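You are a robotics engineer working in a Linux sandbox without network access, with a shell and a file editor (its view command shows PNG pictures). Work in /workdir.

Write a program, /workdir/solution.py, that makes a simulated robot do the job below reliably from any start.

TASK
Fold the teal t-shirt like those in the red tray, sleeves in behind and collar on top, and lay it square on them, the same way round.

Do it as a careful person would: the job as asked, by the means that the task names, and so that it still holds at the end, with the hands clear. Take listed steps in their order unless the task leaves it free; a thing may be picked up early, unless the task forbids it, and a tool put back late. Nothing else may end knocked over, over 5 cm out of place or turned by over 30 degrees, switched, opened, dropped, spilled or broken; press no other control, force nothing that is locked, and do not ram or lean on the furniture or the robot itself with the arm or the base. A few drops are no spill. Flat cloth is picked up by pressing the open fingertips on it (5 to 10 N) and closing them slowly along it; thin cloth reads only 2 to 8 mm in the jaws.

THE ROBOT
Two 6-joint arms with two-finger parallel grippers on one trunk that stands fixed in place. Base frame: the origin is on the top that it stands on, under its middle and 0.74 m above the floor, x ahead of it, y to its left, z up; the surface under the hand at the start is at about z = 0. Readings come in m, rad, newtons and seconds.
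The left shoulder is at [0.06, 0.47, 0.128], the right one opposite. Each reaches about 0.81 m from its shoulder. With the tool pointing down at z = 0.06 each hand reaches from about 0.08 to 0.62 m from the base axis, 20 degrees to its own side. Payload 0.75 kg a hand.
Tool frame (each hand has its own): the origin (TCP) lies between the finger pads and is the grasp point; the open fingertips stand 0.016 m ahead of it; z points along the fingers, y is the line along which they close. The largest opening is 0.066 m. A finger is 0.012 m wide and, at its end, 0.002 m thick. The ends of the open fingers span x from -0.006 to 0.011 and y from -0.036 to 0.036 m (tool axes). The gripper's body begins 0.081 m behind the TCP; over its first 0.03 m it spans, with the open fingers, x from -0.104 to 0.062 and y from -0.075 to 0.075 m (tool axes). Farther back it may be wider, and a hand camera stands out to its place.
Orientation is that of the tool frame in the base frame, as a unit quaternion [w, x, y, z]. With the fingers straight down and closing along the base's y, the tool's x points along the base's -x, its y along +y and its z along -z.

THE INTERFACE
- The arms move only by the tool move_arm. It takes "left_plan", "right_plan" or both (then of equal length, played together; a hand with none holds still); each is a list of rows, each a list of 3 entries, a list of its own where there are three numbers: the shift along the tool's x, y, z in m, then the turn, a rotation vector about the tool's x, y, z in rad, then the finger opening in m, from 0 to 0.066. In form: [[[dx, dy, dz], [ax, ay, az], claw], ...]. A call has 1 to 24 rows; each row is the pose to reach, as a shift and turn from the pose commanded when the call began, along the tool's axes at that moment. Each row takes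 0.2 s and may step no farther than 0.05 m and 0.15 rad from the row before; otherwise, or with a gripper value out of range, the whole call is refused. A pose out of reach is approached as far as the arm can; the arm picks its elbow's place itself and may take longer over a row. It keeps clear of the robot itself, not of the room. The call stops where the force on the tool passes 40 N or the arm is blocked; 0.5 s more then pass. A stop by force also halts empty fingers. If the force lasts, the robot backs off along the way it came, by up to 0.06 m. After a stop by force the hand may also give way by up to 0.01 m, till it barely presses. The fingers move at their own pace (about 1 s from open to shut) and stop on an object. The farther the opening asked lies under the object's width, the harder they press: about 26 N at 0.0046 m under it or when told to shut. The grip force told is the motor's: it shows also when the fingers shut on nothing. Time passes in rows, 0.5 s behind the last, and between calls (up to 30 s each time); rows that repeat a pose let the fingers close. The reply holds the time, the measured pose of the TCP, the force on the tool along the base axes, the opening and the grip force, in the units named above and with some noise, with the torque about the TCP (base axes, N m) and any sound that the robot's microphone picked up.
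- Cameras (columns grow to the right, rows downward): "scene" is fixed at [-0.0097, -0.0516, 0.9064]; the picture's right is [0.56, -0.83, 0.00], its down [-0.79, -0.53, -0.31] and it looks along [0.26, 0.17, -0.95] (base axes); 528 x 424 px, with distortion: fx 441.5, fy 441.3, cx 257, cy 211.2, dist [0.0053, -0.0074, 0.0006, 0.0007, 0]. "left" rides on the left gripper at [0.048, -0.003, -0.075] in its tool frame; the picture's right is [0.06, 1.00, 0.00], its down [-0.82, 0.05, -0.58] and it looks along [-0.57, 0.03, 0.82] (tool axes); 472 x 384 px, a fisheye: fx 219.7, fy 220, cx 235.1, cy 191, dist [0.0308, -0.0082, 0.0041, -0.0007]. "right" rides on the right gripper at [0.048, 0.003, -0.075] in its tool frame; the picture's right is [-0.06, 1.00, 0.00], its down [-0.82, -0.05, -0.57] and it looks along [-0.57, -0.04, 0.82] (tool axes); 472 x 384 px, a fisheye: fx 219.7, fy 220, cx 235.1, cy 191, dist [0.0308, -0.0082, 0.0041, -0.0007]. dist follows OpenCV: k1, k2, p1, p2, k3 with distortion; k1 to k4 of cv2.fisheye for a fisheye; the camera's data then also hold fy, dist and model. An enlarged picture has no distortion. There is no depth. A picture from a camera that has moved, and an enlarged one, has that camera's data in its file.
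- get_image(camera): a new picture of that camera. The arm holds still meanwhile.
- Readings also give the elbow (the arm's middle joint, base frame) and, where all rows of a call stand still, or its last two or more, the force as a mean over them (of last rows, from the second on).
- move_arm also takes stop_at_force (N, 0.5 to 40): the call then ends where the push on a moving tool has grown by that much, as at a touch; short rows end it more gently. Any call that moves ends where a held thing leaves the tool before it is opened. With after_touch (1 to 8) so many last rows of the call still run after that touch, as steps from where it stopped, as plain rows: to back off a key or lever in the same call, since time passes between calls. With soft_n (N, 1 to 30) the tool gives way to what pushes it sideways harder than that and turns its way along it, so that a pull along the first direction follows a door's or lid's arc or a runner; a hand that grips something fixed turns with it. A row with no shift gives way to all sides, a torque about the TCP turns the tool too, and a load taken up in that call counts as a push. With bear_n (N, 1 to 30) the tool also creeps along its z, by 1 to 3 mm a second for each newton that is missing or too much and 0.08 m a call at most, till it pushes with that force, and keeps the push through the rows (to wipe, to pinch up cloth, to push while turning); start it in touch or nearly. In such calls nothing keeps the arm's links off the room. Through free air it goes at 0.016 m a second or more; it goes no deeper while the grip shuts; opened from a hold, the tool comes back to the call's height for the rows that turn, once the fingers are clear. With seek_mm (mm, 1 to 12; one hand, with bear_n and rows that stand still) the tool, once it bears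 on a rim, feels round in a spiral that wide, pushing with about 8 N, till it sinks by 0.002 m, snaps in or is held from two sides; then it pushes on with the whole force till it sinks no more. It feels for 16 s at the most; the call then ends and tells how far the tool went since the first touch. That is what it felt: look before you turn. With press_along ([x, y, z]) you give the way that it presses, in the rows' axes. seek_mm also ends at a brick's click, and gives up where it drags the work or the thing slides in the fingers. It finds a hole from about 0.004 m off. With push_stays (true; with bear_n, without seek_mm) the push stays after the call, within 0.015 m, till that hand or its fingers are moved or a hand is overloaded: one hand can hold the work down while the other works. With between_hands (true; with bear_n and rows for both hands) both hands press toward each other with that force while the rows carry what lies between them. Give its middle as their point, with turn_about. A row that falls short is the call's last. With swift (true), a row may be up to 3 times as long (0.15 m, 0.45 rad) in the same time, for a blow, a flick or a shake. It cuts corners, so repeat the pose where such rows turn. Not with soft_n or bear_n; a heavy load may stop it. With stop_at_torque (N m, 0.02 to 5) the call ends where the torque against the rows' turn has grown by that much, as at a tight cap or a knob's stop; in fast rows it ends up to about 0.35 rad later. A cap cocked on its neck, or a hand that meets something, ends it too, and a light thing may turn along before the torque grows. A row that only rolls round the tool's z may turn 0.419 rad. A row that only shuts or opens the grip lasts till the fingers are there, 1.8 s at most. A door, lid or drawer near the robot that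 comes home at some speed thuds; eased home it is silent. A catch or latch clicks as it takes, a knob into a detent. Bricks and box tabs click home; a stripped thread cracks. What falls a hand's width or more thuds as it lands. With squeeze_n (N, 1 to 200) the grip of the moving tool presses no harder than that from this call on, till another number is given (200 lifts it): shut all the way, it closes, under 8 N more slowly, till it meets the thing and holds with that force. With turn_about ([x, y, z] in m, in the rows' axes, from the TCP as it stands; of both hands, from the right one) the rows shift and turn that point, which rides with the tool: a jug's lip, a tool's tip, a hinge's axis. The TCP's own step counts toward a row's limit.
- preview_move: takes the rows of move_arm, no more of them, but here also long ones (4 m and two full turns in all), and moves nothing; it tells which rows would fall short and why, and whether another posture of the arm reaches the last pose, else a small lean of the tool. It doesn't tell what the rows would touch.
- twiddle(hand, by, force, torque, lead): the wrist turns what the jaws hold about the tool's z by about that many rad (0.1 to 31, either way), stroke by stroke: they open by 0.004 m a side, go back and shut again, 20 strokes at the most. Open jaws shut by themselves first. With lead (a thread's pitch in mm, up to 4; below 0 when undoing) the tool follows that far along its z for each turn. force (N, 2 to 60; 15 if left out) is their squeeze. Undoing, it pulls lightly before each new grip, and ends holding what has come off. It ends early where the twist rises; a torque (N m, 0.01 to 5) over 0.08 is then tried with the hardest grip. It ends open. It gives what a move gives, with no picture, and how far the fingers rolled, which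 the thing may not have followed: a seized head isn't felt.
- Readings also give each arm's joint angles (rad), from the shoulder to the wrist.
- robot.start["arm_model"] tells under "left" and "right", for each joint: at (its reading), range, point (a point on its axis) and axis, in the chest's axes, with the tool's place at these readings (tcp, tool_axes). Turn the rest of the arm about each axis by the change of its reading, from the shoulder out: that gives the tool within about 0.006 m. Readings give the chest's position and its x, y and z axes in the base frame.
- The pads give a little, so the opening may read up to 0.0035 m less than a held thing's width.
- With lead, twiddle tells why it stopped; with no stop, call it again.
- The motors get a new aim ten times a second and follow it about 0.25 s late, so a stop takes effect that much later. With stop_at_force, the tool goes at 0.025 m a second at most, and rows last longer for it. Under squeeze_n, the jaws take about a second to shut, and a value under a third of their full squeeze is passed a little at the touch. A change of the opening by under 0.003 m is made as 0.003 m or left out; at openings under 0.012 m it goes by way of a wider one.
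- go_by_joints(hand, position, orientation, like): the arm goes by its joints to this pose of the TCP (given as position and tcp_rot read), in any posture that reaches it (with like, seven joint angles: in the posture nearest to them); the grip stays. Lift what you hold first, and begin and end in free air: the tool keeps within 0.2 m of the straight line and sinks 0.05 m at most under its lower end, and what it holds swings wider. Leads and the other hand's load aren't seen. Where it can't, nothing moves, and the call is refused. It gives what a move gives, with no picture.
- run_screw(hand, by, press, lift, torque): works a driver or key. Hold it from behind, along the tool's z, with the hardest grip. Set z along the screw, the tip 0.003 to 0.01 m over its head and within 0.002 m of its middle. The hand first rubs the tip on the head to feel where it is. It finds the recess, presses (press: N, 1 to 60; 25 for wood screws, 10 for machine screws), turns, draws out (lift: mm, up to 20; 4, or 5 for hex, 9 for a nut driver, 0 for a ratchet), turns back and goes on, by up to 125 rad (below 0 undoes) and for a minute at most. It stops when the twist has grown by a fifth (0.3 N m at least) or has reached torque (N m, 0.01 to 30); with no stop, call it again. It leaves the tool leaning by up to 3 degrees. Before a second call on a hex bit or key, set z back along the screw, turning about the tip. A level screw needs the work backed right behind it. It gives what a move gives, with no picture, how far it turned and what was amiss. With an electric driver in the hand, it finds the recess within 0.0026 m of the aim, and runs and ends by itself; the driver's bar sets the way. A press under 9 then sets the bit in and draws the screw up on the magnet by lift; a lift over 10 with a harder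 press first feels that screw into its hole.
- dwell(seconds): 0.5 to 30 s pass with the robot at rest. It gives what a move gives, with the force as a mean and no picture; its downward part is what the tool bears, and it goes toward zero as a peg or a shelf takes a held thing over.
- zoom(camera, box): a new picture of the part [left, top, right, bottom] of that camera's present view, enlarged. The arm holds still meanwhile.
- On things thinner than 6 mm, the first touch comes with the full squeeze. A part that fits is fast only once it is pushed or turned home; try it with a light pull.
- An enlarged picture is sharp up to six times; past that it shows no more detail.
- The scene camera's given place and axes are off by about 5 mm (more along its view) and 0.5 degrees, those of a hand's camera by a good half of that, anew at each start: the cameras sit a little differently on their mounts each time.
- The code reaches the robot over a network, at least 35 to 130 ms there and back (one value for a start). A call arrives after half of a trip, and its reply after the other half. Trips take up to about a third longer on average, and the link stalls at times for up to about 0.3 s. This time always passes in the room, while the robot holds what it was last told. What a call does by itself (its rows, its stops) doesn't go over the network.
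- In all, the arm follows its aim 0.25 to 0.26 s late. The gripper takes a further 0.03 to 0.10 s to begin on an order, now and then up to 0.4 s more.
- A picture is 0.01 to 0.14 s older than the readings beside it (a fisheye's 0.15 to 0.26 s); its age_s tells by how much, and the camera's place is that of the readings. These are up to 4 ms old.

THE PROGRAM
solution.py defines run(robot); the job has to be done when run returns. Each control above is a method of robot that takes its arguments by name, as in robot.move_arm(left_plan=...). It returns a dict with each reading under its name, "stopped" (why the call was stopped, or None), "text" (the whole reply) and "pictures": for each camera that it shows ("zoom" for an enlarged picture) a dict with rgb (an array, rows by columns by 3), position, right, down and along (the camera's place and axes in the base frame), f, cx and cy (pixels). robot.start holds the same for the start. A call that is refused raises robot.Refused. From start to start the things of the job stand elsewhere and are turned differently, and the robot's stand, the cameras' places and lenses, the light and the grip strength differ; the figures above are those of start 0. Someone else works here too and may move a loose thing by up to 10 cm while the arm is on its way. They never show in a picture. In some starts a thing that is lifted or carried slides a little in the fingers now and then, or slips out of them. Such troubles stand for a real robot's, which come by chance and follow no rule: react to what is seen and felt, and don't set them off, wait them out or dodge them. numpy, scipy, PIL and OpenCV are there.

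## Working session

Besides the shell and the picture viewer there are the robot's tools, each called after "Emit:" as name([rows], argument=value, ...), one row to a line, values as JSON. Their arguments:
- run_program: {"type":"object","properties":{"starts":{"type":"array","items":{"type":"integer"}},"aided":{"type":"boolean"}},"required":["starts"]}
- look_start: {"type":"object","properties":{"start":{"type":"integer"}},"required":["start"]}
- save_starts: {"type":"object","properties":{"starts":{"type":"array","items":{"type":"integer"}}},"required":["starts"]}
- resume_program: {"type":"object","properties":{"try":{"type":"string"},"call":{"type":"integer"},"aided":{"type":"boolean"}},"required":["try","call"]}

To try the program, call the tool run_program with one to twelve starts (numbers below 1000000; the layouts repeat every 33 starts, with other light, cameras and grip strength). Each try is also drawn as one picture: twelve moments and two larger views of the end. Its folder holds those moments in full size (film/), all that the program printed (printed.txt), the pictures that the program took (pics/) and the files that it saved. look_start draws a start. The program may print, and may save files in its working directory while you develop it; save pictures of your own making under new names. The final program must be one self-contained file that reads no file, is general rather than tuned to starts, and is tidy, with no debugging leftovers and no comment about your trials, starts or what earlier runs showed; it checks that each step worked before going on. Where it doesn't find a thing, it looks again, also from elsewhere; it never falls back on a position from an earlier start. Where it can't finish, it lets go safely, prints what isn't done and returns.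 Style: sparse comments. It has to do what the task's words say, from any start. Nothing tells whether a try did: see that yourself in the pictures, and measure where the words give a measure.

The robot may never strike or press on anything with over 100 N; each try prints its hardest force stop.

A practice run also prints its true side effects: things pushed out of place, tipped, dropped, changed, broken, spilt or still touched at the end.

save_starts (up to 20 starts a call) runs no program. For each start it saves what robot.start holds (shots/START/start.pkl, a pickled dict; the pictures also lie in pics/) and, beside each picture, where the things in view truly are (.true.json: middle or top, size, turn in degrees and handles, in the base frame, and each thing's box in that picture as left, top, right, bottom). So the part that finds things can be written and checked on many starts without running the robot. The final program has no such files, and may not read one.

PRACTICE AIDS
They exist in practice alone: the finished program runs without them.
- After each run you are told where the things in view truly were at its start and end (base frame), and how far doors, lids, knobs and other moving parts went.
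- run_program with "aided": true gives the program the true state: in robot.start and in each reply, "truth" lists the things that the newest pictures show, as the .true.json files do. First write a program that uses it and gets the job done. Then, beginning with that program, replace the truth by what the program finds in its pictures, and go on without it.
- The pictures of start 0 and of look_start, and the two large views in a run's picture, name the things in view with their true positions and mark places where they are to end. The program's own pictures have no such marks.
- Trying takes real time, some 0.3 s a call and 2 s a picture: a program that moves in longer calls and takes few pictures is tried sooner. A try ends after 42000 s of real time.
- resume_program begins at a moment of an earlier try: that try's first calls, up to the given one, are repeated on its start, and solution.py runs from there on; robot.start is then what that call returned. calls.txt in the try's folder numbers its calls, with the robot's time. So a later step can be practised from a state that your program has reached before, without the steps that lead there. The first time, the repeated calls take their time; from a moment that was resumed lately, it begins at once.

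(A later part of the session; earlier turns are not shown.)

View /workdir/tmp/m0.png

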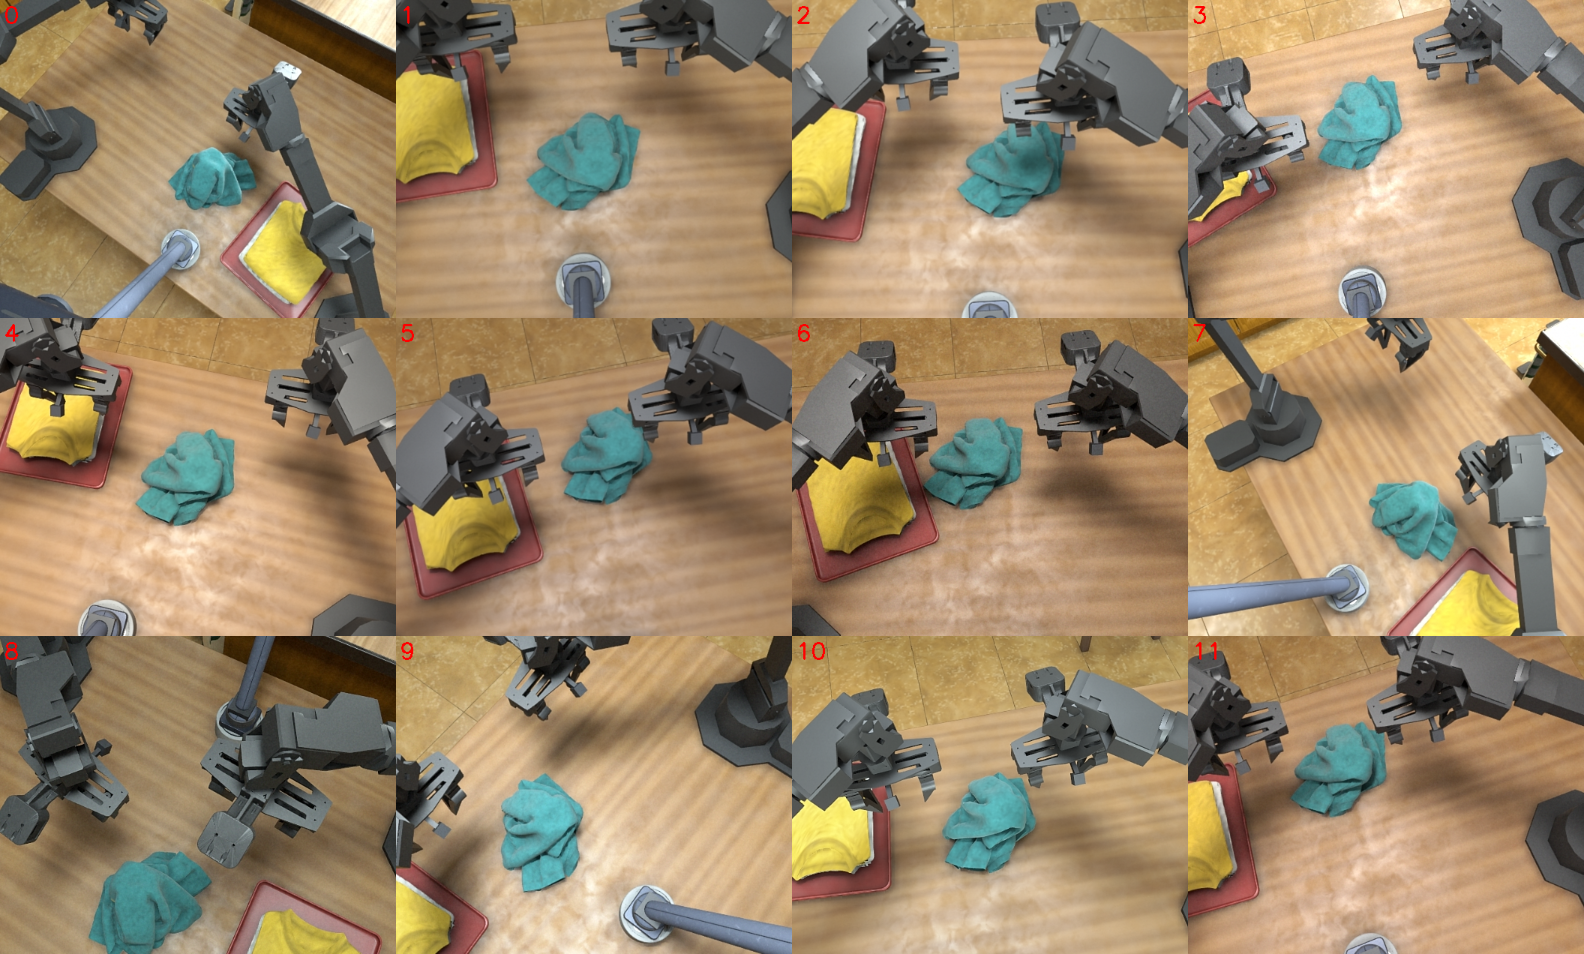

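View /workdir/tmp/m1.png

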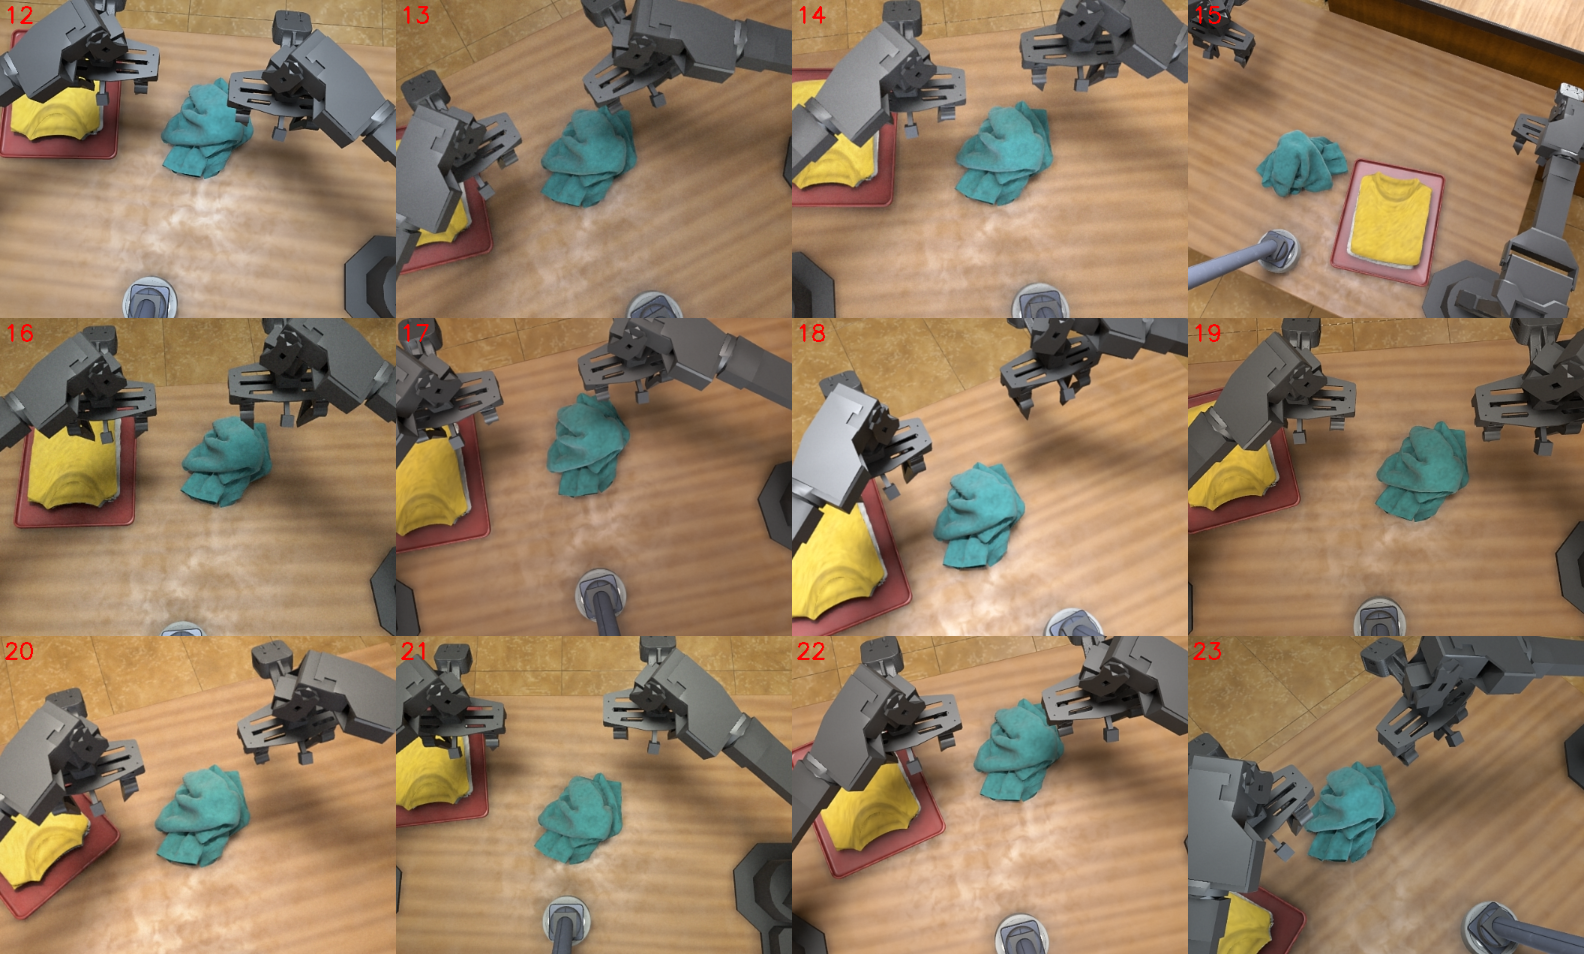

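View /workdir/tmp/m2.png

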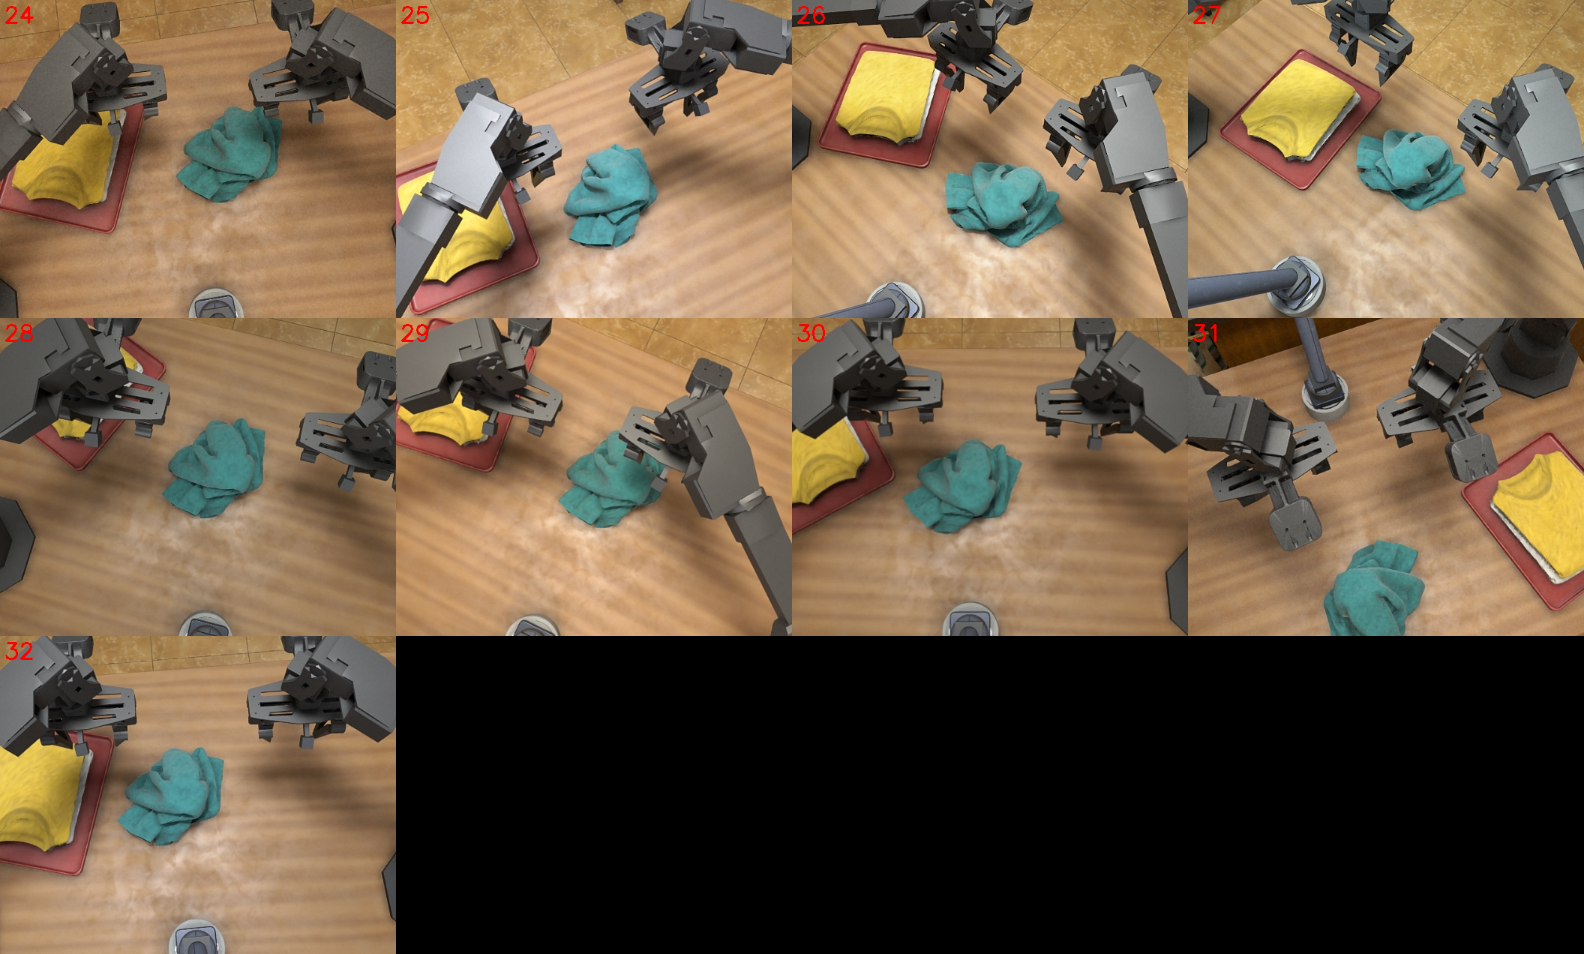

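```bash
cd /workdir; cat > tmp/a.py <<'E'
import json,numpy as np
ref=None
for s in range(33):
    t=json.load(open(f'shots/{s}/pics/000_scene.true.json'))
    th=t['things'][0]
    P=np.array(th['own_corners']+[th['neck']]); c=np.array(th['centre'])
    Q=(P-c)[:,:2]
    if ref is None: ref=Q
    a=np.angle(np.sum((Q[:,0]+1j*Q[:,1])*np.conj(ref[:,0]+1j*ref[:,1])))
    R=np.array([[np.cos(a),-np.sin(a)],[np.sin(a),np.cos(a)]])
    print(s,round(np.degrees(a)),np.abs(ref@R.T-Q).max().round(4),[x['name'] for x in t['things']][4:])
print(th)
E
python3 tmp/a.py
```

```text
0 0 0.0 []
1 168 0.0013 []
2 174 0.0007 []
3 -178 0.0006 []
4 -162 0.0007 []
5 -173 0.0012 []
6 177 0.0008 []
7 -24 0.0008 []
8 -157 0.001 []
9 -180 0.0007 []
10 -172 0.001 []
11 169 0.0013 []
12 -159 0.0011 []
13 165 0.0007 []
14 -175 0.0009 []
15 -8 0.0012 []
16 -173 0.0011 []
17 -157 0.001 []
18 -174 0.0013 []
19 -175 0.0009 []
20 -180 0.0008 []
21 -173 0.0011 []
22 -169 0.0009 []
23 163 0.0011 []
24 170 0.0012 []
25 177 0.0008 []
26 167 0.0006 []
27 158 0.0015 []
28 -163 0.0009 []
29 -157 0.0009 []
30 168 0.0009 []
31 -178 0.0006 []
32 177 0.0013 []
{'name': 'teal t-shirt', 'centre': [0.29, 0.013, 0.032], 'corners': [[0.248, 0.133, 0.008], [0.193, 0.062, 0.002], [0.355, -0.09, 0.003], [0.388, -0.043, 0.004]], 'top_z': 0.111, 'own_corners': [[0.369, 0.013, 0.001], [0.296, 0.009, 0.001], [0.245, 0.114, 0.001], [0.34, -0.067, 0.001]], 'lies_open': 0.21, 'neck': [0.207, 0.04, 0.005], 'box': [156, 148, 299, 280]}
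```

```bash
mkdir -p /workdir/src /workdir/exp; cd /workdir; cat > src/base0.py <<'E'
import time, pickle
import numpy as np, cv2
from scipy.spatial.transform import Rotation as Rot, Slerp
OPEN=0.066
SH={'left':np.array([0.06,0.47,0.128]),'right':np.array([0.06,-0.47,0.128])}
def q2R(q): return Rot.from_quat([q[1],q[2],q[3],q[0]]).as_matrix()
def Rz(a): return Rot.from_rotvec([0,0,a]).as_matrix()
DOWN=np.diag([-1.,1.,-1.])
def tool(yaw=0.,tilt=0.,head=0.):
    """fingers down, rolled by yaw, then leaned by tilt so that they point toward heading head"""
    return Rot.from_rotvec(tilt*np.array([np.sin(head),-np.cos(head),0])).as_matrix()@Rz(yaw)@DOWN
def heading(s,p): return np.arctan2(p[1]-SH[s][1],p[0]-SH[s][0])
class Bot:
    def __init__(s,robot):
        s.r=robot; s.last=robot.start; s.n=0; s.t0=time.time(); s.log=[]
        s.p={h:np.array(s.last[h+'_position']) for h in SH}
        s.R={h:q2R(s.last[h+'_tcp_rot']) for h in SH}
        s.g={h:(OPEN if s.last[h+'_grip_width']>0.06 else (0. if s.last[h+'_grip_force']>3 else s.last[h+'_grip_width'])) for h in SH}
    def pos(s,h): return np.array(s.last[h+'_position'])
    def rot(s,h): return q2R(s.last[h+'_tcp_rot'])
    def sync(s,h): s.p[h]=s.pos(h); s.R[h]=s.rot(h)
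    def show(s,tag,hs=SH):
        L=s.last
        print(f"[{tag}] t={L['time_s']} wall={time.time()-s.t0:.0f} stop={L['stopped']}")
        for h in hs:
            print('   ',h,'p',L[h+'_position'],'err',np.round(s.pos(h)-s.p[h],4),'rerr',np.round(np.degrees(Rot.from_matrix(s.rot(h)@s.R[h].T).as_rotvec()),1),'F',L[h+'_force'],'w',L[h+'_grip_width'],L[h+'_grip_force'],'q',L[h+'_joint angles'])
    def rows(s,paths,**kw):
        n=len(next(iter(paths.values())))
        for i in range(0,n,24):
            a={}
            for h,pa in paths.items():
                a[h+'_plan']=[[(s.R[h].T@(p-s.p[h])).tolist(),Rot.from_matrix(s.R[h].T@R).as_rotvec().tolist(),float(g)] for p,R,g in pa[i:i+24]]
            s.last=s.r.move_arm(**a,**kw)
            for h,pa in paths.items():
                s.p[h],s.R[h],s.g[h]=pa[i:i+24][-1]
            if s.last['stopped']:
                for h in paths: s.sync(h)
                return False
        return True
    def go(s,step=0.045,turn=0.14,hold=0,tag=None,kw={},**goals):
        """goals: hand=[(p,R,g),...], None keeps"""
        goals={h:(g if isinstance(g,list) else [g]) for h,g in goals.items()}
        cur={h:(s.p[h],s.R[h],s.g[h]) for h in goals}; paths={h:[] for h in goals}
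        for k in range(max(len(g) for g in goals.values())):
            nx={}; n=1
            for h,gs in goals.items():
                g=gs[min(k,len(gs)-1)]
                nx[h]=tuple(c if v is None else (np.array(v,float) if j<2 else v) for j,(c,v) in enumerate(zip(cur[h],g)))
                n=max(n,np.linalg.norm(nx[h][0]-cur[h][0])/step,Rot.from_matrix(cur[h][1].T@nx[h][1]).magnitude()/turn)
            n=int(np.ceil(n))
            for h in goals:
                rv=Rot.from_matrix(cur[h][1].T@nx[h][1]).as_rotvec()
                for i in range(1,n+1):
                    paths[h].append((cur[h][0]+(nx[h][0]-cur[h][0])*i/n,cur[h][1]@Rot.from_rotvec(rv*i/n).as_matrix(),nx[h][2]))
            cur=nx
        for h in goals: paths[h]+= [paths[h][-1]]*hold
        ok=s.rows(paths,**kw)
        if tag: s.show(tag,goals)
        return ok
    def pic(s,cam,box=None,name=None):
        r=s.r.get_image(camera=cam) if box is None else s.r.zoom(camera=cam,box=list(box))
        s.last=r
        p=r['pictures'][cam if box is None else 'zoom']
        s.n+=1
        pickle.dump(r,open(f'r{s.n:03d}_{name or cam}.pkl','wb'))
        print('pic',s.n,cam,box,p['rgb'].shape,f'wall={time.time()-s.t0:.0f}',[t for t in r.get('truth',[]) if 'teal' in t['name']])
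        return p
E
cat > exp/e1.py <<'E'
def run(robot):
    import os
    b=Bot(robot)
    print(robot.start.keys()); T=robot.start['truth']; print(T)
    c=np.array(T[0]['centre'])
    b.go(left=([0.25,0.5,0.3],tool(0),None),right=([0.25,-0.5,0.3],tool(0),None),tag='park')
    print(b.last['text'], b.last['pictures'].keys())
    b.pic('scene'); b.pic('scene',(150,130,350,300)); b.pic('scene',(0,0,528,424))
    hd=heading('right',c)
    b.go(right=([c[0],c[1],0.2],tool(hd),None),tag='above')
    b.pic('right')
    b.go(right=([c[0],c[1],0.06],None,None),step=0.03,tag='down')
    b.pic('right')
    b.go(right=(None,None,0.),tag='shut')
    b.go(right=[([c[0],c[1],0.25],None,None),([0.33,-0.1,0.6],tool(hd,1.5,hd),None)],tag='lift')
    b.go(left=([0.33,0.3,0.3],tool(-np.pi/2,0.9,-np.pi/2),None),tag='look')
    b.pic('scene'); b.pic('left'); b.pic('left',(100,0,372,220))
E
cat src/base0.py exp/e1.py > solution.py
```

```text
(no output)
```

Emit:
run_program(starts=[1], aided=true)

```text
start 1: the program ran to its end; ended at 17 s after 14 calls; force stops 0; side effects: wash tee is still touched; picture: runs/004_start1/film.png
truly, at the start (base frame, m): teal t-shirt middle [0.224, -0.034, 0.032], its own corners (two of the hem, then the upper outer ends) [[0.303, -0.045, 0.001], [0.23, -0.038, 0.001], [0.195, 0.073, 0.001], [0.263, -0.12, 0.001]], the middle of its top edge [0.147, 0.005, 0.005], 20% lying open; folded yellow t-shirt middle [0.33, 0.279, 0.035], turned 94.0 degrees; folded white t-shirt middle [0.329, 0.274, 0.014], turned 91.0 degrees; red linen tray middle [0.333, 0.276, 0.007], turned 93.0 degrees
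truly, at the end (base frame, m): teal t-shirt middle [0.352, -0.074, 0.483], its own corners (two of the hem, then the upper outer ends) [[0.421, -0.032, 0.49], [0.363, -0.045, 0.519], [0.31, 0.0, 0.34], [0.399, -0.121, 0.363]], the middle of its top edge [0.344, -0.062, 0.339], 12% lying open; folded yellow t-shirt middle [0.33, 0.279, 0.035], turned 94.0 degrees; folded white t-shirt middle [0.329, 0.274, 0.014], turned 91.0 degrees; red linen tray middle [0.333, 0.276, 0.007], turned 93.0 degrees
.303, -0.045, 0.001], [0.23, -0.038, 0.001], [0.195, 0.073, 0.001], [0.263, -0.12, 0.001]], 'lies_open': 0.2, 'neck': [0.147, 0.005, 0.005]}]
[down] t=7.1 wall=41 stop=None
    right p [0.2263, -0.0308, 0.0671] err [0.0023 0.0032 0.0071] rerr [ 0.3 -0.5 -0. ] F [0.0, 0.8, 1.9] w 0.0661 0.0 q [1.211, 0.459, 0.0, 1.464, -0.005, 1.211, 0.002]
pic 5 right None (384, 472, 3) wall=43 [{'name': 'teal t-shirt', 'centre': [0.225, -0.033, 0.026], 'corners': [[0.201, 0.092, 0.008], [0.135, 0.03, 0.002], [0.274, -0.145, 0.003], [0.313, -0.103, 0.004]], 'top_z': 0.083, 'own_corners': [[0.303, -0.045, 0.001], [0.23, -0.038, 0.001], [0.195, 0.073, 0.001], [0.263, -0.12, 0.001]], 'lies_open': 0.2, 'neck': [0.146, 0.006, 0.005]}]
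[shut] t=9.7 wall=112 stop=None
    right p [0.2258, -0.0314, 0.0644] err [0.0018 0.0026 0.0044] rerr [-0.1 -0.3  0.3] F [-1.0, -3.8, -0.1] w 0.0049 22.0 q [1.211, 0.464, 0.0, 1.464, -0.005, 1.211, -0.002]
[lift] t=13.6 wall=194 stop=None
    right p [0.3354, -0.1023, 0.5919] err [ 0.0054 -0.0023 -0.0081] rerr [-1.2  0.6 -0. ] F [-0.2, -1.3, -2.3] w 0.0049 21.7 q [0.723, -0.087, 0.0, 1.021, 0.663, 0.862, -0.518]
[look] t=16.8 wall=259 stop=None
    left p [0.3263, 0.3032, 0.2992] err [-0.0037  0.0032 -0.0008] rerr [-0.3  0.4  0.5] F [-2.9, 0.3, -2.0] w 0.0661 0.0 q [0.037, -0.307, 0.0, 1.909, 0.906, 1.52, -1.564]
pic 6 scene None (424, 528, 3) wall=263 [{'name': 'teal t-shirt', 'centre': [0.353, -0.074, 0.483], 'corners': [[0.425, -0.026, 0.523], [0.304, 0.01, 0.35], [0.318, -0.157, 0.369], [0.428, -0.117, 0.448]], 'top_z': 0.623, 'own_corners': [[0.421, -0.033, 0.49], [0.363, -0.045, 0.519], [0.312, 0.001, 0.34], [0.401, -0.123, 0.364]], 'lies_open': 0.12, 'neck': [0.345, -0.064, 0.339]}]
pic 7 left None (384, 472, 3) wall=266 [{'name': 'teal t-shirt', 'centre': [0.353, -0.074, 0.483], 'corners': [[0.425, -0.026, 0.523], [0.303, 0.01, 0.35], [0.317, -0.157, 0.369], [0.427, -0.116, 0.448]], 'top_z': 0.623, 'own_corners': [[0.421, -0.033, 0.49], [0.363, -0.045, 0.519], [0.311, 0.0, 0.34], [0.4, -0.122, 0.364]], 'lies_open': 0.12, 'neck': [0.345, -0.063, 0.339]}]
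pic 8 left (100, 0, 372, 220) (472, 472, 3) wall=270 [{'name': 'teal t-shirt', 'centre': [0.352, -0.074, 0.483], 'corners': [[0.425, -0.026, 0.523], [0.302, 0.009, 0.35], [0.317, -0.156, 0.369], [0.427, -0.116, 0.448]], 'top_z': 0.623, 'own_corners': [[0.421, -0.032, 0.49], [0.363, -0.045, 0.519], [0.31, 0.0, 0.34], [0.4, -0.122, 0.363]], 'lies_open': 0.12, 'neck': [0.344, -0.063, 0.339]}]
```

```bash
cd /workdir; ls -R runs/004_start1; cat runs/004_start1/printed.txt | cut -c1-420; cat runs/004_start1/calls.txt | cut -c1-200
```

```text
runs/004_start1:
calls.txt
film
film.png
pics
printed.txt
r001_scene.pkl
r002_scene.pkl
r003_scene.pkl
r004_right.pkl
r005_right.pkl
r006_scene.pkl
r007_left.pkl
r008_left.pkl
solution.py

runs/004_start1/film:
00_0s.png
01_0s.png
02_3s.png
03_3s.png
04_10s.png
05_10s.png
06_17s.png
07_17s.png
08_17s.png
09_17s.png
10_17s.png
11_17s.png

runs/004_start1/pics:
000_left.json
000_left.png
000_right.json
000_right.png
000_scene.json
000_scene.png
002_scene.json
002_scene.png
003_zoom.json
003_zoom.png
004_zoom.json
004_zoom.png
006_right.json
006_right.png
008_right.json
008_right.png
014_scene.json
014_scene.png
015_left.json
015_left.png
016_zoom.json
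016_zoom.png
dict_keys(['stopped', 'text', 'time_s', 'left_position', 'left_tcp_rot', 'left_force', 'left_wrist_torque', 'left_grip_width', 'left_grip_force', 'left_joint angles', 'left_elbow', 'right_position', 'right_tcp_rot', 'right_force', 'right_wrist_torque', 'right_grip_width', 'right_grip_force', 'right_joint angles', 'right_elbow', 'chest position', 'chest axes', 'truth', 'pictures', 'arm_model'])
[{'name': 'teal t-shirt', 'centre': [0.224, -0.034, 0.032], 'corners': [[0.201, 0.091, 0.008], [0.136, 0.029, 0.002], [0.274, -0.145, 0.003], [0.313, -0.103, 0.004]], 'top_z': 0.111, 'own_corners': [[0.303, -0.045, 0.001], [0.23, -0.038, 0.001], [0.195, 0.073, 0.001], [0.263, -0.12, 0.001]], 'lies_open': 0.2, 'neck': [0.147, 0.005, 0.005]}, {'name': 'folded yellow t-shirt', 'centre': [0.33, 0.279, 0.035], 'size': [0.
[park] t=2.6 wall=10 stop=None
    left p [0.2486, 0.4988, 0.2994] err [-0.0014 -0.0012 -0.0006] rerr [-0.8  0.   0.1] F [2.7, -0.3, 3.1] w 0.0661 0.1 q [-0.164, -0.52, 0.0, 1.817, 0.014, 1.848, -0.161]
    right p [0.2517, -0.5003, 0.2988] err [ 0.0017 -0.0003 -0.0012] rerr [ 0.7 -0.  -0. ] F [1.5, -0.1, 2.2] w 0.0661 0.0 q [-0.168, -0.511, 0.0, 1.813, 0.012, 1.841, -0.166]
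time_s: 2.6
left_position: [0.2486, 0.4988, 0.2994]
left_tcp_rot: [0.0, -0.001, 1.0, -0.007]
left_force: [2.7, -0.3, 3.1]
left_wrist_torque: [0.08, 0.0, 0.06]
left_grip_width: 0.0661
left_grip_force: 0.1
left_joint angles: [-0.164, -0.52, 0.0, 1.817, 0.014, 1.848, -0.161]
left_elbow: [-0.0362, 0.454, 0.4182]
right_position: [0.2517, -0.5003, 0.2988]
right_tcp_rot: [0.0, 0.0, 1.0, 0.006]
right_force: [1.5, -0.1, 2.2]
right_wrist_torque: [-0.06, -0.14, -0.03]
right_grip_width: 0.0661
right_grip_force: 0.0
right_joint angles: [-0.168, -0.511, 0.0, 1.813, 0.012, 1.841, -0.166]
right_elbow: [-0.0328, -0.4541, 0.419]
left joints allow a turn about the tool's z of: [2.793, -3.142]
right joints allow a turn about the tool's z of: [3.142, -2.793]
chest position: [-0.0, -0.0001, 0.1279]
chest axes: [[1.0, 0.0, 0.0], [0.0, 1.0, 0.0], [0.0, 0.0, 1.0]] dict_keys([])
pic 1 scene None (424, 528, 3) wall=11 [{'name': 'teal t-shirt', 'centre': [0.224, -0.034, 0.032], 'corners': [[0.201, 0.091, 0.008], [0.136, 0.029, 0.002], [0.274, -0.145, 0.003], [0.313, -0.103, 0.004]], 'top_z': 0.111, 'own_corners': [[0.303, -0.045, 0.001], [0.23, -0.038, 0.001], [0.195, 0.073, 0.001], [0.263, -0.12, 0.001]], 'lies_open': 0.2, 'neck': [0.147, 0.005, 0.005]}]
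pic 2 scene (150, 130, 350, 300) (425, 528, 3) wall=12 [{'name': 'teal t-shirt', 'centre': [0.224, -0.034, 0.032], 'corners': [[0.201, 0.091, 0.008], [0.136, 0.029, 0.002], [0.274, -0.145, 0.003], [0.313, -0.103, 0.004]], 'top_z': 0.111, 'own_corners': [[0.303, -0.045, 0.001], [0.23, -0.038, 0.001], [0.195, 0.073, 0.001], [0.263, -0.12, 0.001]], 'lies_open': 0.2, 'neck': [0.147, 0.005, 0.005]}]
pic 3 scene (0, 0, 528, 424) (425, 528, 3) wall=13 [{'name': 'teal t-shirt', 'centre': [0.224, -0.034, 0.032], 'corners': [[0.201, 0.091, 0.008], [0.136, 0.029, 0.002], [0.274, -0.145, 0.003], [0.313, -0.103, 0.004]], 'top_z': 0.111, 'own_corners': [[0.303, -0.045, 0.001], [0.23, -0.038, 0.001], [0.195, 0.073, 0.001], [0.263, -0.12, 0.001]], 'lies_open': 0.2, 'neck': [0.147, 0.005, 0.005]}]
[above] t=5.5 wall=25 stop=None
    right p [0.2227, -0.0326, 0.2028] err [-0.0013  0.0014  0.0028] rerr [ 0.  -0.3 -0.2] F [-2.8, -5.3, -2.2] w 0.0661 0.1 q [1.216, 0.382, 0.0, 1.129, -0.003, 1.63, 0.009]
pic 4 right None (384, 472, 3) wall=27 [{'name': 'teal t-shirt', 'centre': [0.224, -0.034, 0.032], 'corners': [[0.201, 0.091, 0.008], [0.136, 0.029, 0.002], [0.274, -0.145, 0.003], [0.313, -0.103, 0.004]], 'top_z': 0.111, 'own_corners': [[0.303, -0.045, 0.001], [0.23, -0.038, 0.001], [0.195, 0.073, 0.001], [0.263, -0.12, 0.001]], 'lies_open': 0.2, 'neck': [0.147, 0.005, 0.005]}]
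[down] t=7.1 wall=41 stop=None
    right p [0.2263, -0.0308, 0.0671] err [0.0023 0.0032 0.0071] rerr [ 0.3 -0.5 -0. ] F [0.0, 0.8, 1.9] w 0.0661 0.0 q [1.211, 0.459, 0.0, 1.464, -0.005, 1.211, 0.002]
pic 5 right None (384, 472, 3) wall=43 [{'name': 'teal t-shirt', 'centre': [0.225, -0.033, 0.026], 'corners': [[0.201, 0.092, 0.008], [0.135, 0.03, 0.002], [0.274, -0.145, 0.003], [0.313, -0.103, 0.004]], 'top_z': 0.083, 'own_corners': [[0.303, -0.045, 0.001], [0.23, -0.038, 0.001], [0.195, 0.073, 0.001], [0.263, -0.12, 0.001]], 'lies_open': 0.2, 'neck': [0.146, 0.006, 0.005]}]
[shut] t=9.7 wall=112 stop=None
    right p [0.2258, -0.0314, 0.0644] err [0.0018 0.0026 0.0044] rerr [-0.1 -0.3  0.3] F [-1.0, -3.8, -0.1] w 0.0049 22.0 q [1.211, 0.464, 0.0, 1.464, -0.005, 1.211, -0.002]
[lift] t=13.6 wall=194 stop=None
    right p [0.3354, -0.1023, 0.5919] err [ 0.0054 -0.0023 -0.0081] rerr [-1.2  0.6 -0. ] F [-0.2, -1.3, -2.3] w 0.0049 21.7 q [0.723, -0.087, 0.0, 1.021, 0.663, 0.862, -0.518]
[look] t=16.8 wall=259 stop=None
    left p [0.3263, 0.3032, 0.2992] err [-0.0037  0.0032 -0.0008] rerr [-0.3  0.4  0.5] F [-2.9, 0.3, -2.0] w 0.0661 0.0 q [0.037, -0.307, 0.0, 1.909, 0.906, 1.52, -1.564]
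pic 6 scene None (424, 528, 3) wall=263 [{'name': 'teal t-shirt', 'centre': [0.353, -0.074, 0.483], 'corners': [[0.425, -0.026, 0.523], [0.304, 0.01, 0.35], [0.318, -0.157, 0.369], [0.428, -0.117, 0.448]], 'top_z': 0.623, 'own_corners': [[0.421, -0.033, 0.49], [0.363, -0.045, 0.519], [0.312, 0.001, 0.34], [0.401, -0.123, 0.364]], 'lies_open': 0.12, 'neck': [0.345, -0.064, 0.339]}]
pic 7 left None (384, 472, 3) wall=266 [{'name': 'teal t-shirt', 'centre': [0.353, -0.074, 0.483], 'corners': [[0.425, -0.026, 0.523], [0.303, 0.01, 0.35], [0.317, -0.157, 0.369], [0.427, -0.116, 0.448]], 'top_z': 0.623, 'own_corners': [[0.421, -0.033, 0.49], [0.363, -0.045, 0.519], [0.311, 0.0, 0.34], [0.4, -0.122, 0.364]], 'lies_open': 0.12, 'neck': [0.345, -0.063, 0.339]}]
pic 8 left (100, 0, 372, 220) (472, 472, 3) wall=270 [{'name': 'teal t-shirt', 'centre': [0.352, -0.074, 0.483], 'corners': [[0.425, -0.026, 0.523], [0.302, 0.009, 0.35], [0.317, -0.156, 0.369], [0.427, -0.116, 0.448]], 'top_z': 0.623, 'own_corners': [[0.421, -0.032, 0.49], [0.363, -0.045, 0.519], [0.31, 0.0, 0.34], [0.4, -0.122, 0.363]], 'lies_open': 0.12, 'neck': [0.344, -0.063, 0.339]}]
1 2.6 s move_arm
2 2.6 s get_image
3 2.7 s zoom
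4 2.8 s zoom
5 5.5 s move_arm
6 5.6 s get_image
7 7.1 s move_arm
8 7.2 s get_image
9 9.7 s move_arm
10 13.6 s move_arm
11 16.8 s move_arm
12 16.8 s get_image
13 16.9 s get_image
14 16.9 s zoom
```

View /workdir/runs/004_start1/film.png

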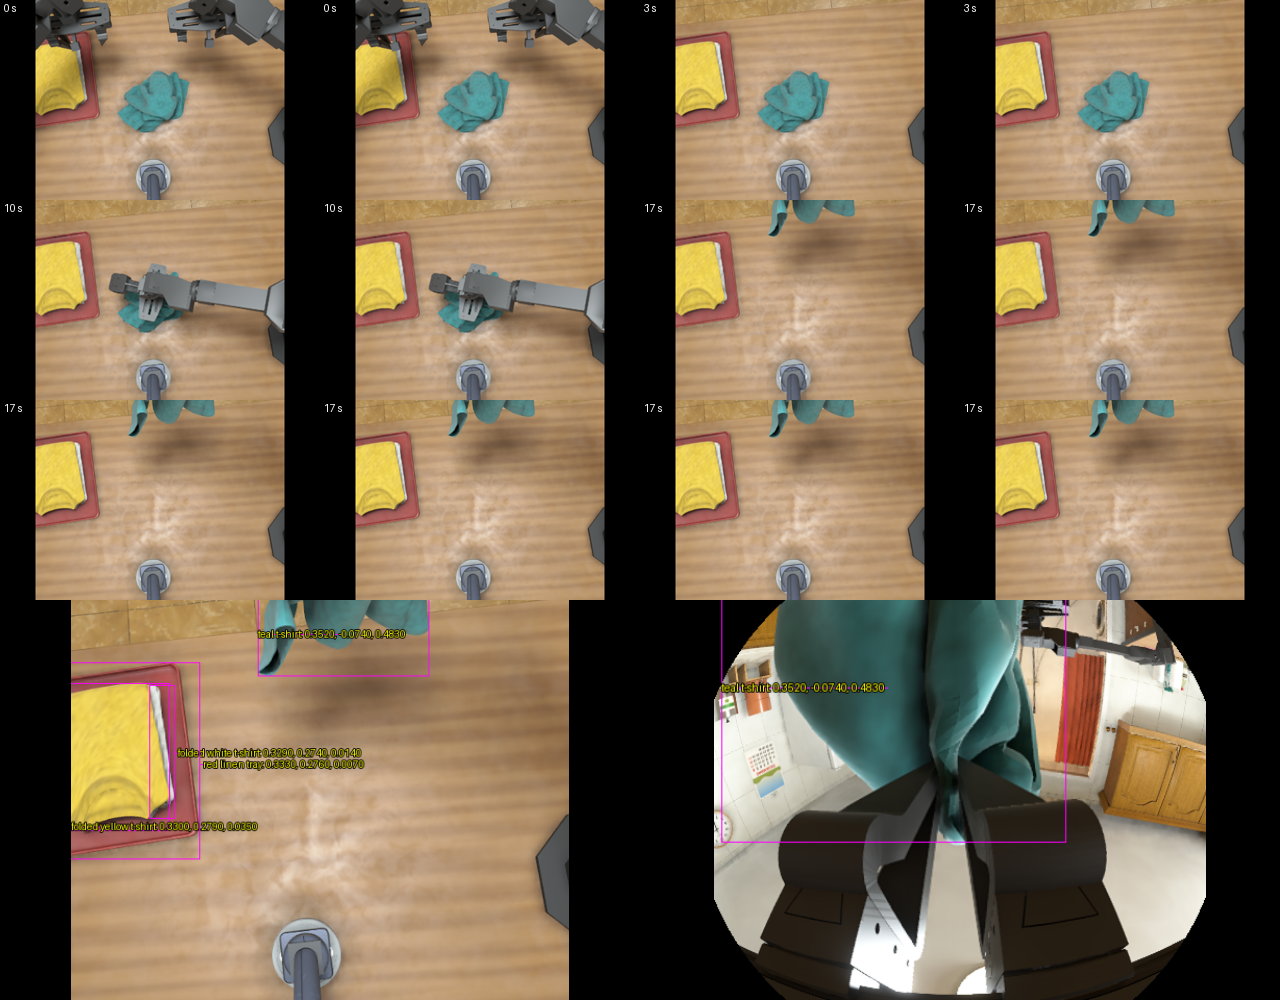

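```bash
cd /workdir; cat > tmp/mt.py <<'E'
import sys,cv2,numpy as np,glob,os
out=sys.argv[1]; cols=int(sys.argv[2]); W=int(sys.argv[3]); fs=sys.argv[4:]
H=int(W*0.81); ims=[]
for f in fs:
    im=cv2.imread(f); s=min(W/im.shape[1],H/im.shape[0]); im=cv2.resize(im,None,fx=s,fy=s,interpolation=cv2.INTER_AREA if s<1 else cv2.INTER_CUBIC)
    c=np.zeros((H,W,3),np.uint8); c[:im.shape[0],:im.shape[1]]=im[:H,:W]
    t=f.split('/')[1][:14]+' '+os.path.basename(f)[:-4] if f.startswith('runs') else os.path.basename(f)
    cv2.putText(c,t,(3,13),0,0.45,(0,0,0),3); cv2.putText(c,t,(3,13),0,0.45,(255,255,255),1); ims.append(c)
while len(ims)%cols: ims.append(np.zeros_like(ims[0]))
cv2.imwrite(out,np.vstack([np.hstack(ims[i:i+cols]) for i in range(0,len(ims),cols)]))
E
P=runs/004_start1/pics; python3 tmp/mt.py tmp/v.png 3 528 $P/003_zoom.png $P/004_zoom.png $P/006_right.png $P/008_right.png $P/015_left.png $P/016_zoom.png; cat $P/003_zoom.json $P/016_zoom.json
```

```text
{"position": [0.0804, -0.0235, 0.8581], "right": [-0.1086, -0.9941, 0.0], "down": [-0.979, 0.1069, -0.1733], "along": [0.1723, -0.0188, -0.9849], "f": 1448.0, "cx": 281.5, "cy": 203.0, "age_s": 0.118}{"position": [0.3217, 0.3925, 0.3088], "right": [0.9974, 0.047, -0.0537], "down": [0.056, -0.0505, 0.9972], "along": [0.0442, -0.9976, -0.053], "f": 240.0, "cx": 233.6, "cy": 383.6, "age_s": 0.209}
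```

View /workdir/tmp/v.png

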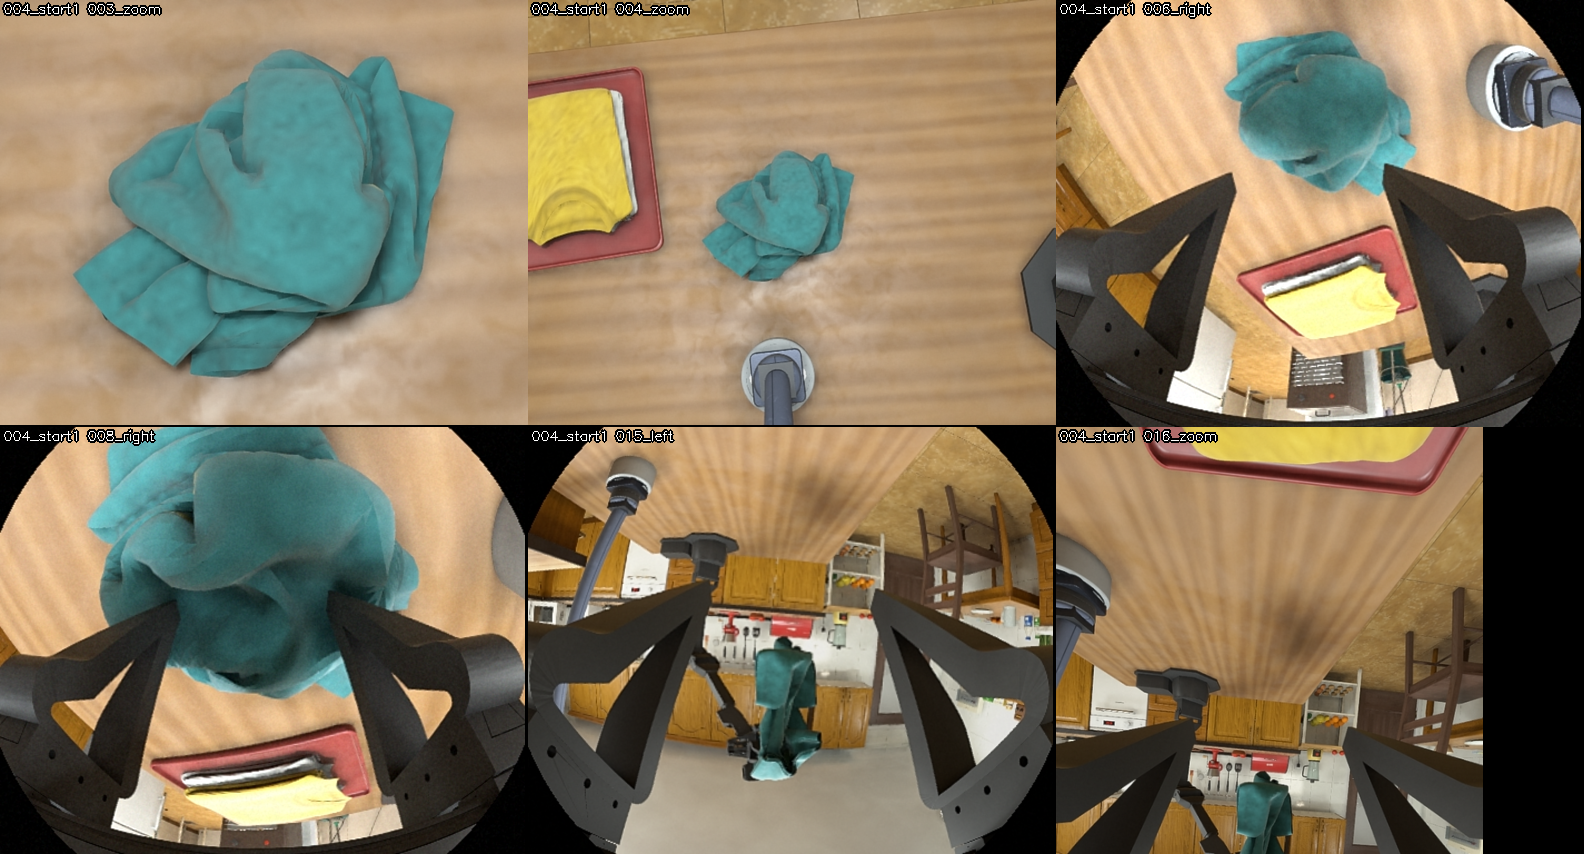

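```bash
cd /workdir; cat > exp/e2.py <<'E'
def proj(c,P):
    d=np.asarray(P)-c['position']; z=d@c['along']
    return np.array([c['cx']+c['f']*(d@c['right'])/z,c['cy']+c['f']*(d@c['down'])/z])
def run(robot):
    import os
    b=Bot(robot); print('abs',time.time(),os.cpu_count())
    T={t['name']:t for t in robot.start['truth']}
    c=np.array(T['red linen tray']['centre']); h='left' if c[1]>0 else 'right'
    b.go(left=([0.25,0.52,0.3],tool(0),None),right=([0.25,-0.52,0.3],tool(0),None),tag='park')
    sc=b.pic('scene')
    u=proj(sc,c); b.pic('scene',(max(0,int(u[0])-120),max(0,int(u[1])-120),min(528,max(int(u[0])+120,130)),min(424,max(130,int(u[1])+120))))
    hd=heading(h,c); e=np.array([np.cos(hd),np.sin(hd),0])
    b.go(**{h:(c+e*0.04+[0,0,0.24],tool(hd,-0.1,hd),None)},tag='over tray')
    b.pic(h)
    o='right' if h=='left' else 'left'; sg=1 if o=='left' else -1
    p=np.array([0.36,sg*0.27,0.05]); hd=heading(o,p)
    b.go(**{h:([0.25,-sg*0.52,0.3],tool(0),None),o:(p,tool(hd,0.4,hd),0.04)},tag='near')
    b.go(**{o:(p-[0,0,0.022],None,None)},tag='near2')
    r=robot.move_arm(**{o+'_plan':[[[0,0,0],[0,0,0],0.04]]*6},bear_n=6); b.last=r; b.show('bear',[o]); print(r['text'][-400:])
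    u=proj(sc,b.pos(o)); 
    if 0<u[0]<528 and 0<u[1]<424: b.pic('scene',(max(0,int(u[0])-50),max(0,int(u[1])-50),min(528,int(u[0])+50),min(424,int(u[1])+50)))
    b.pic(o)
    r=robot.move_arm(**{o+'_plan':[[[0,0,-0.03],[0,0,0],0.04]]*2}); b.last=r; b.show('back 3cm',[o])
    print('abs',time.time())
E
cat src/base0.py exp/e2.py > solution.py
```

```text
(no output)
```

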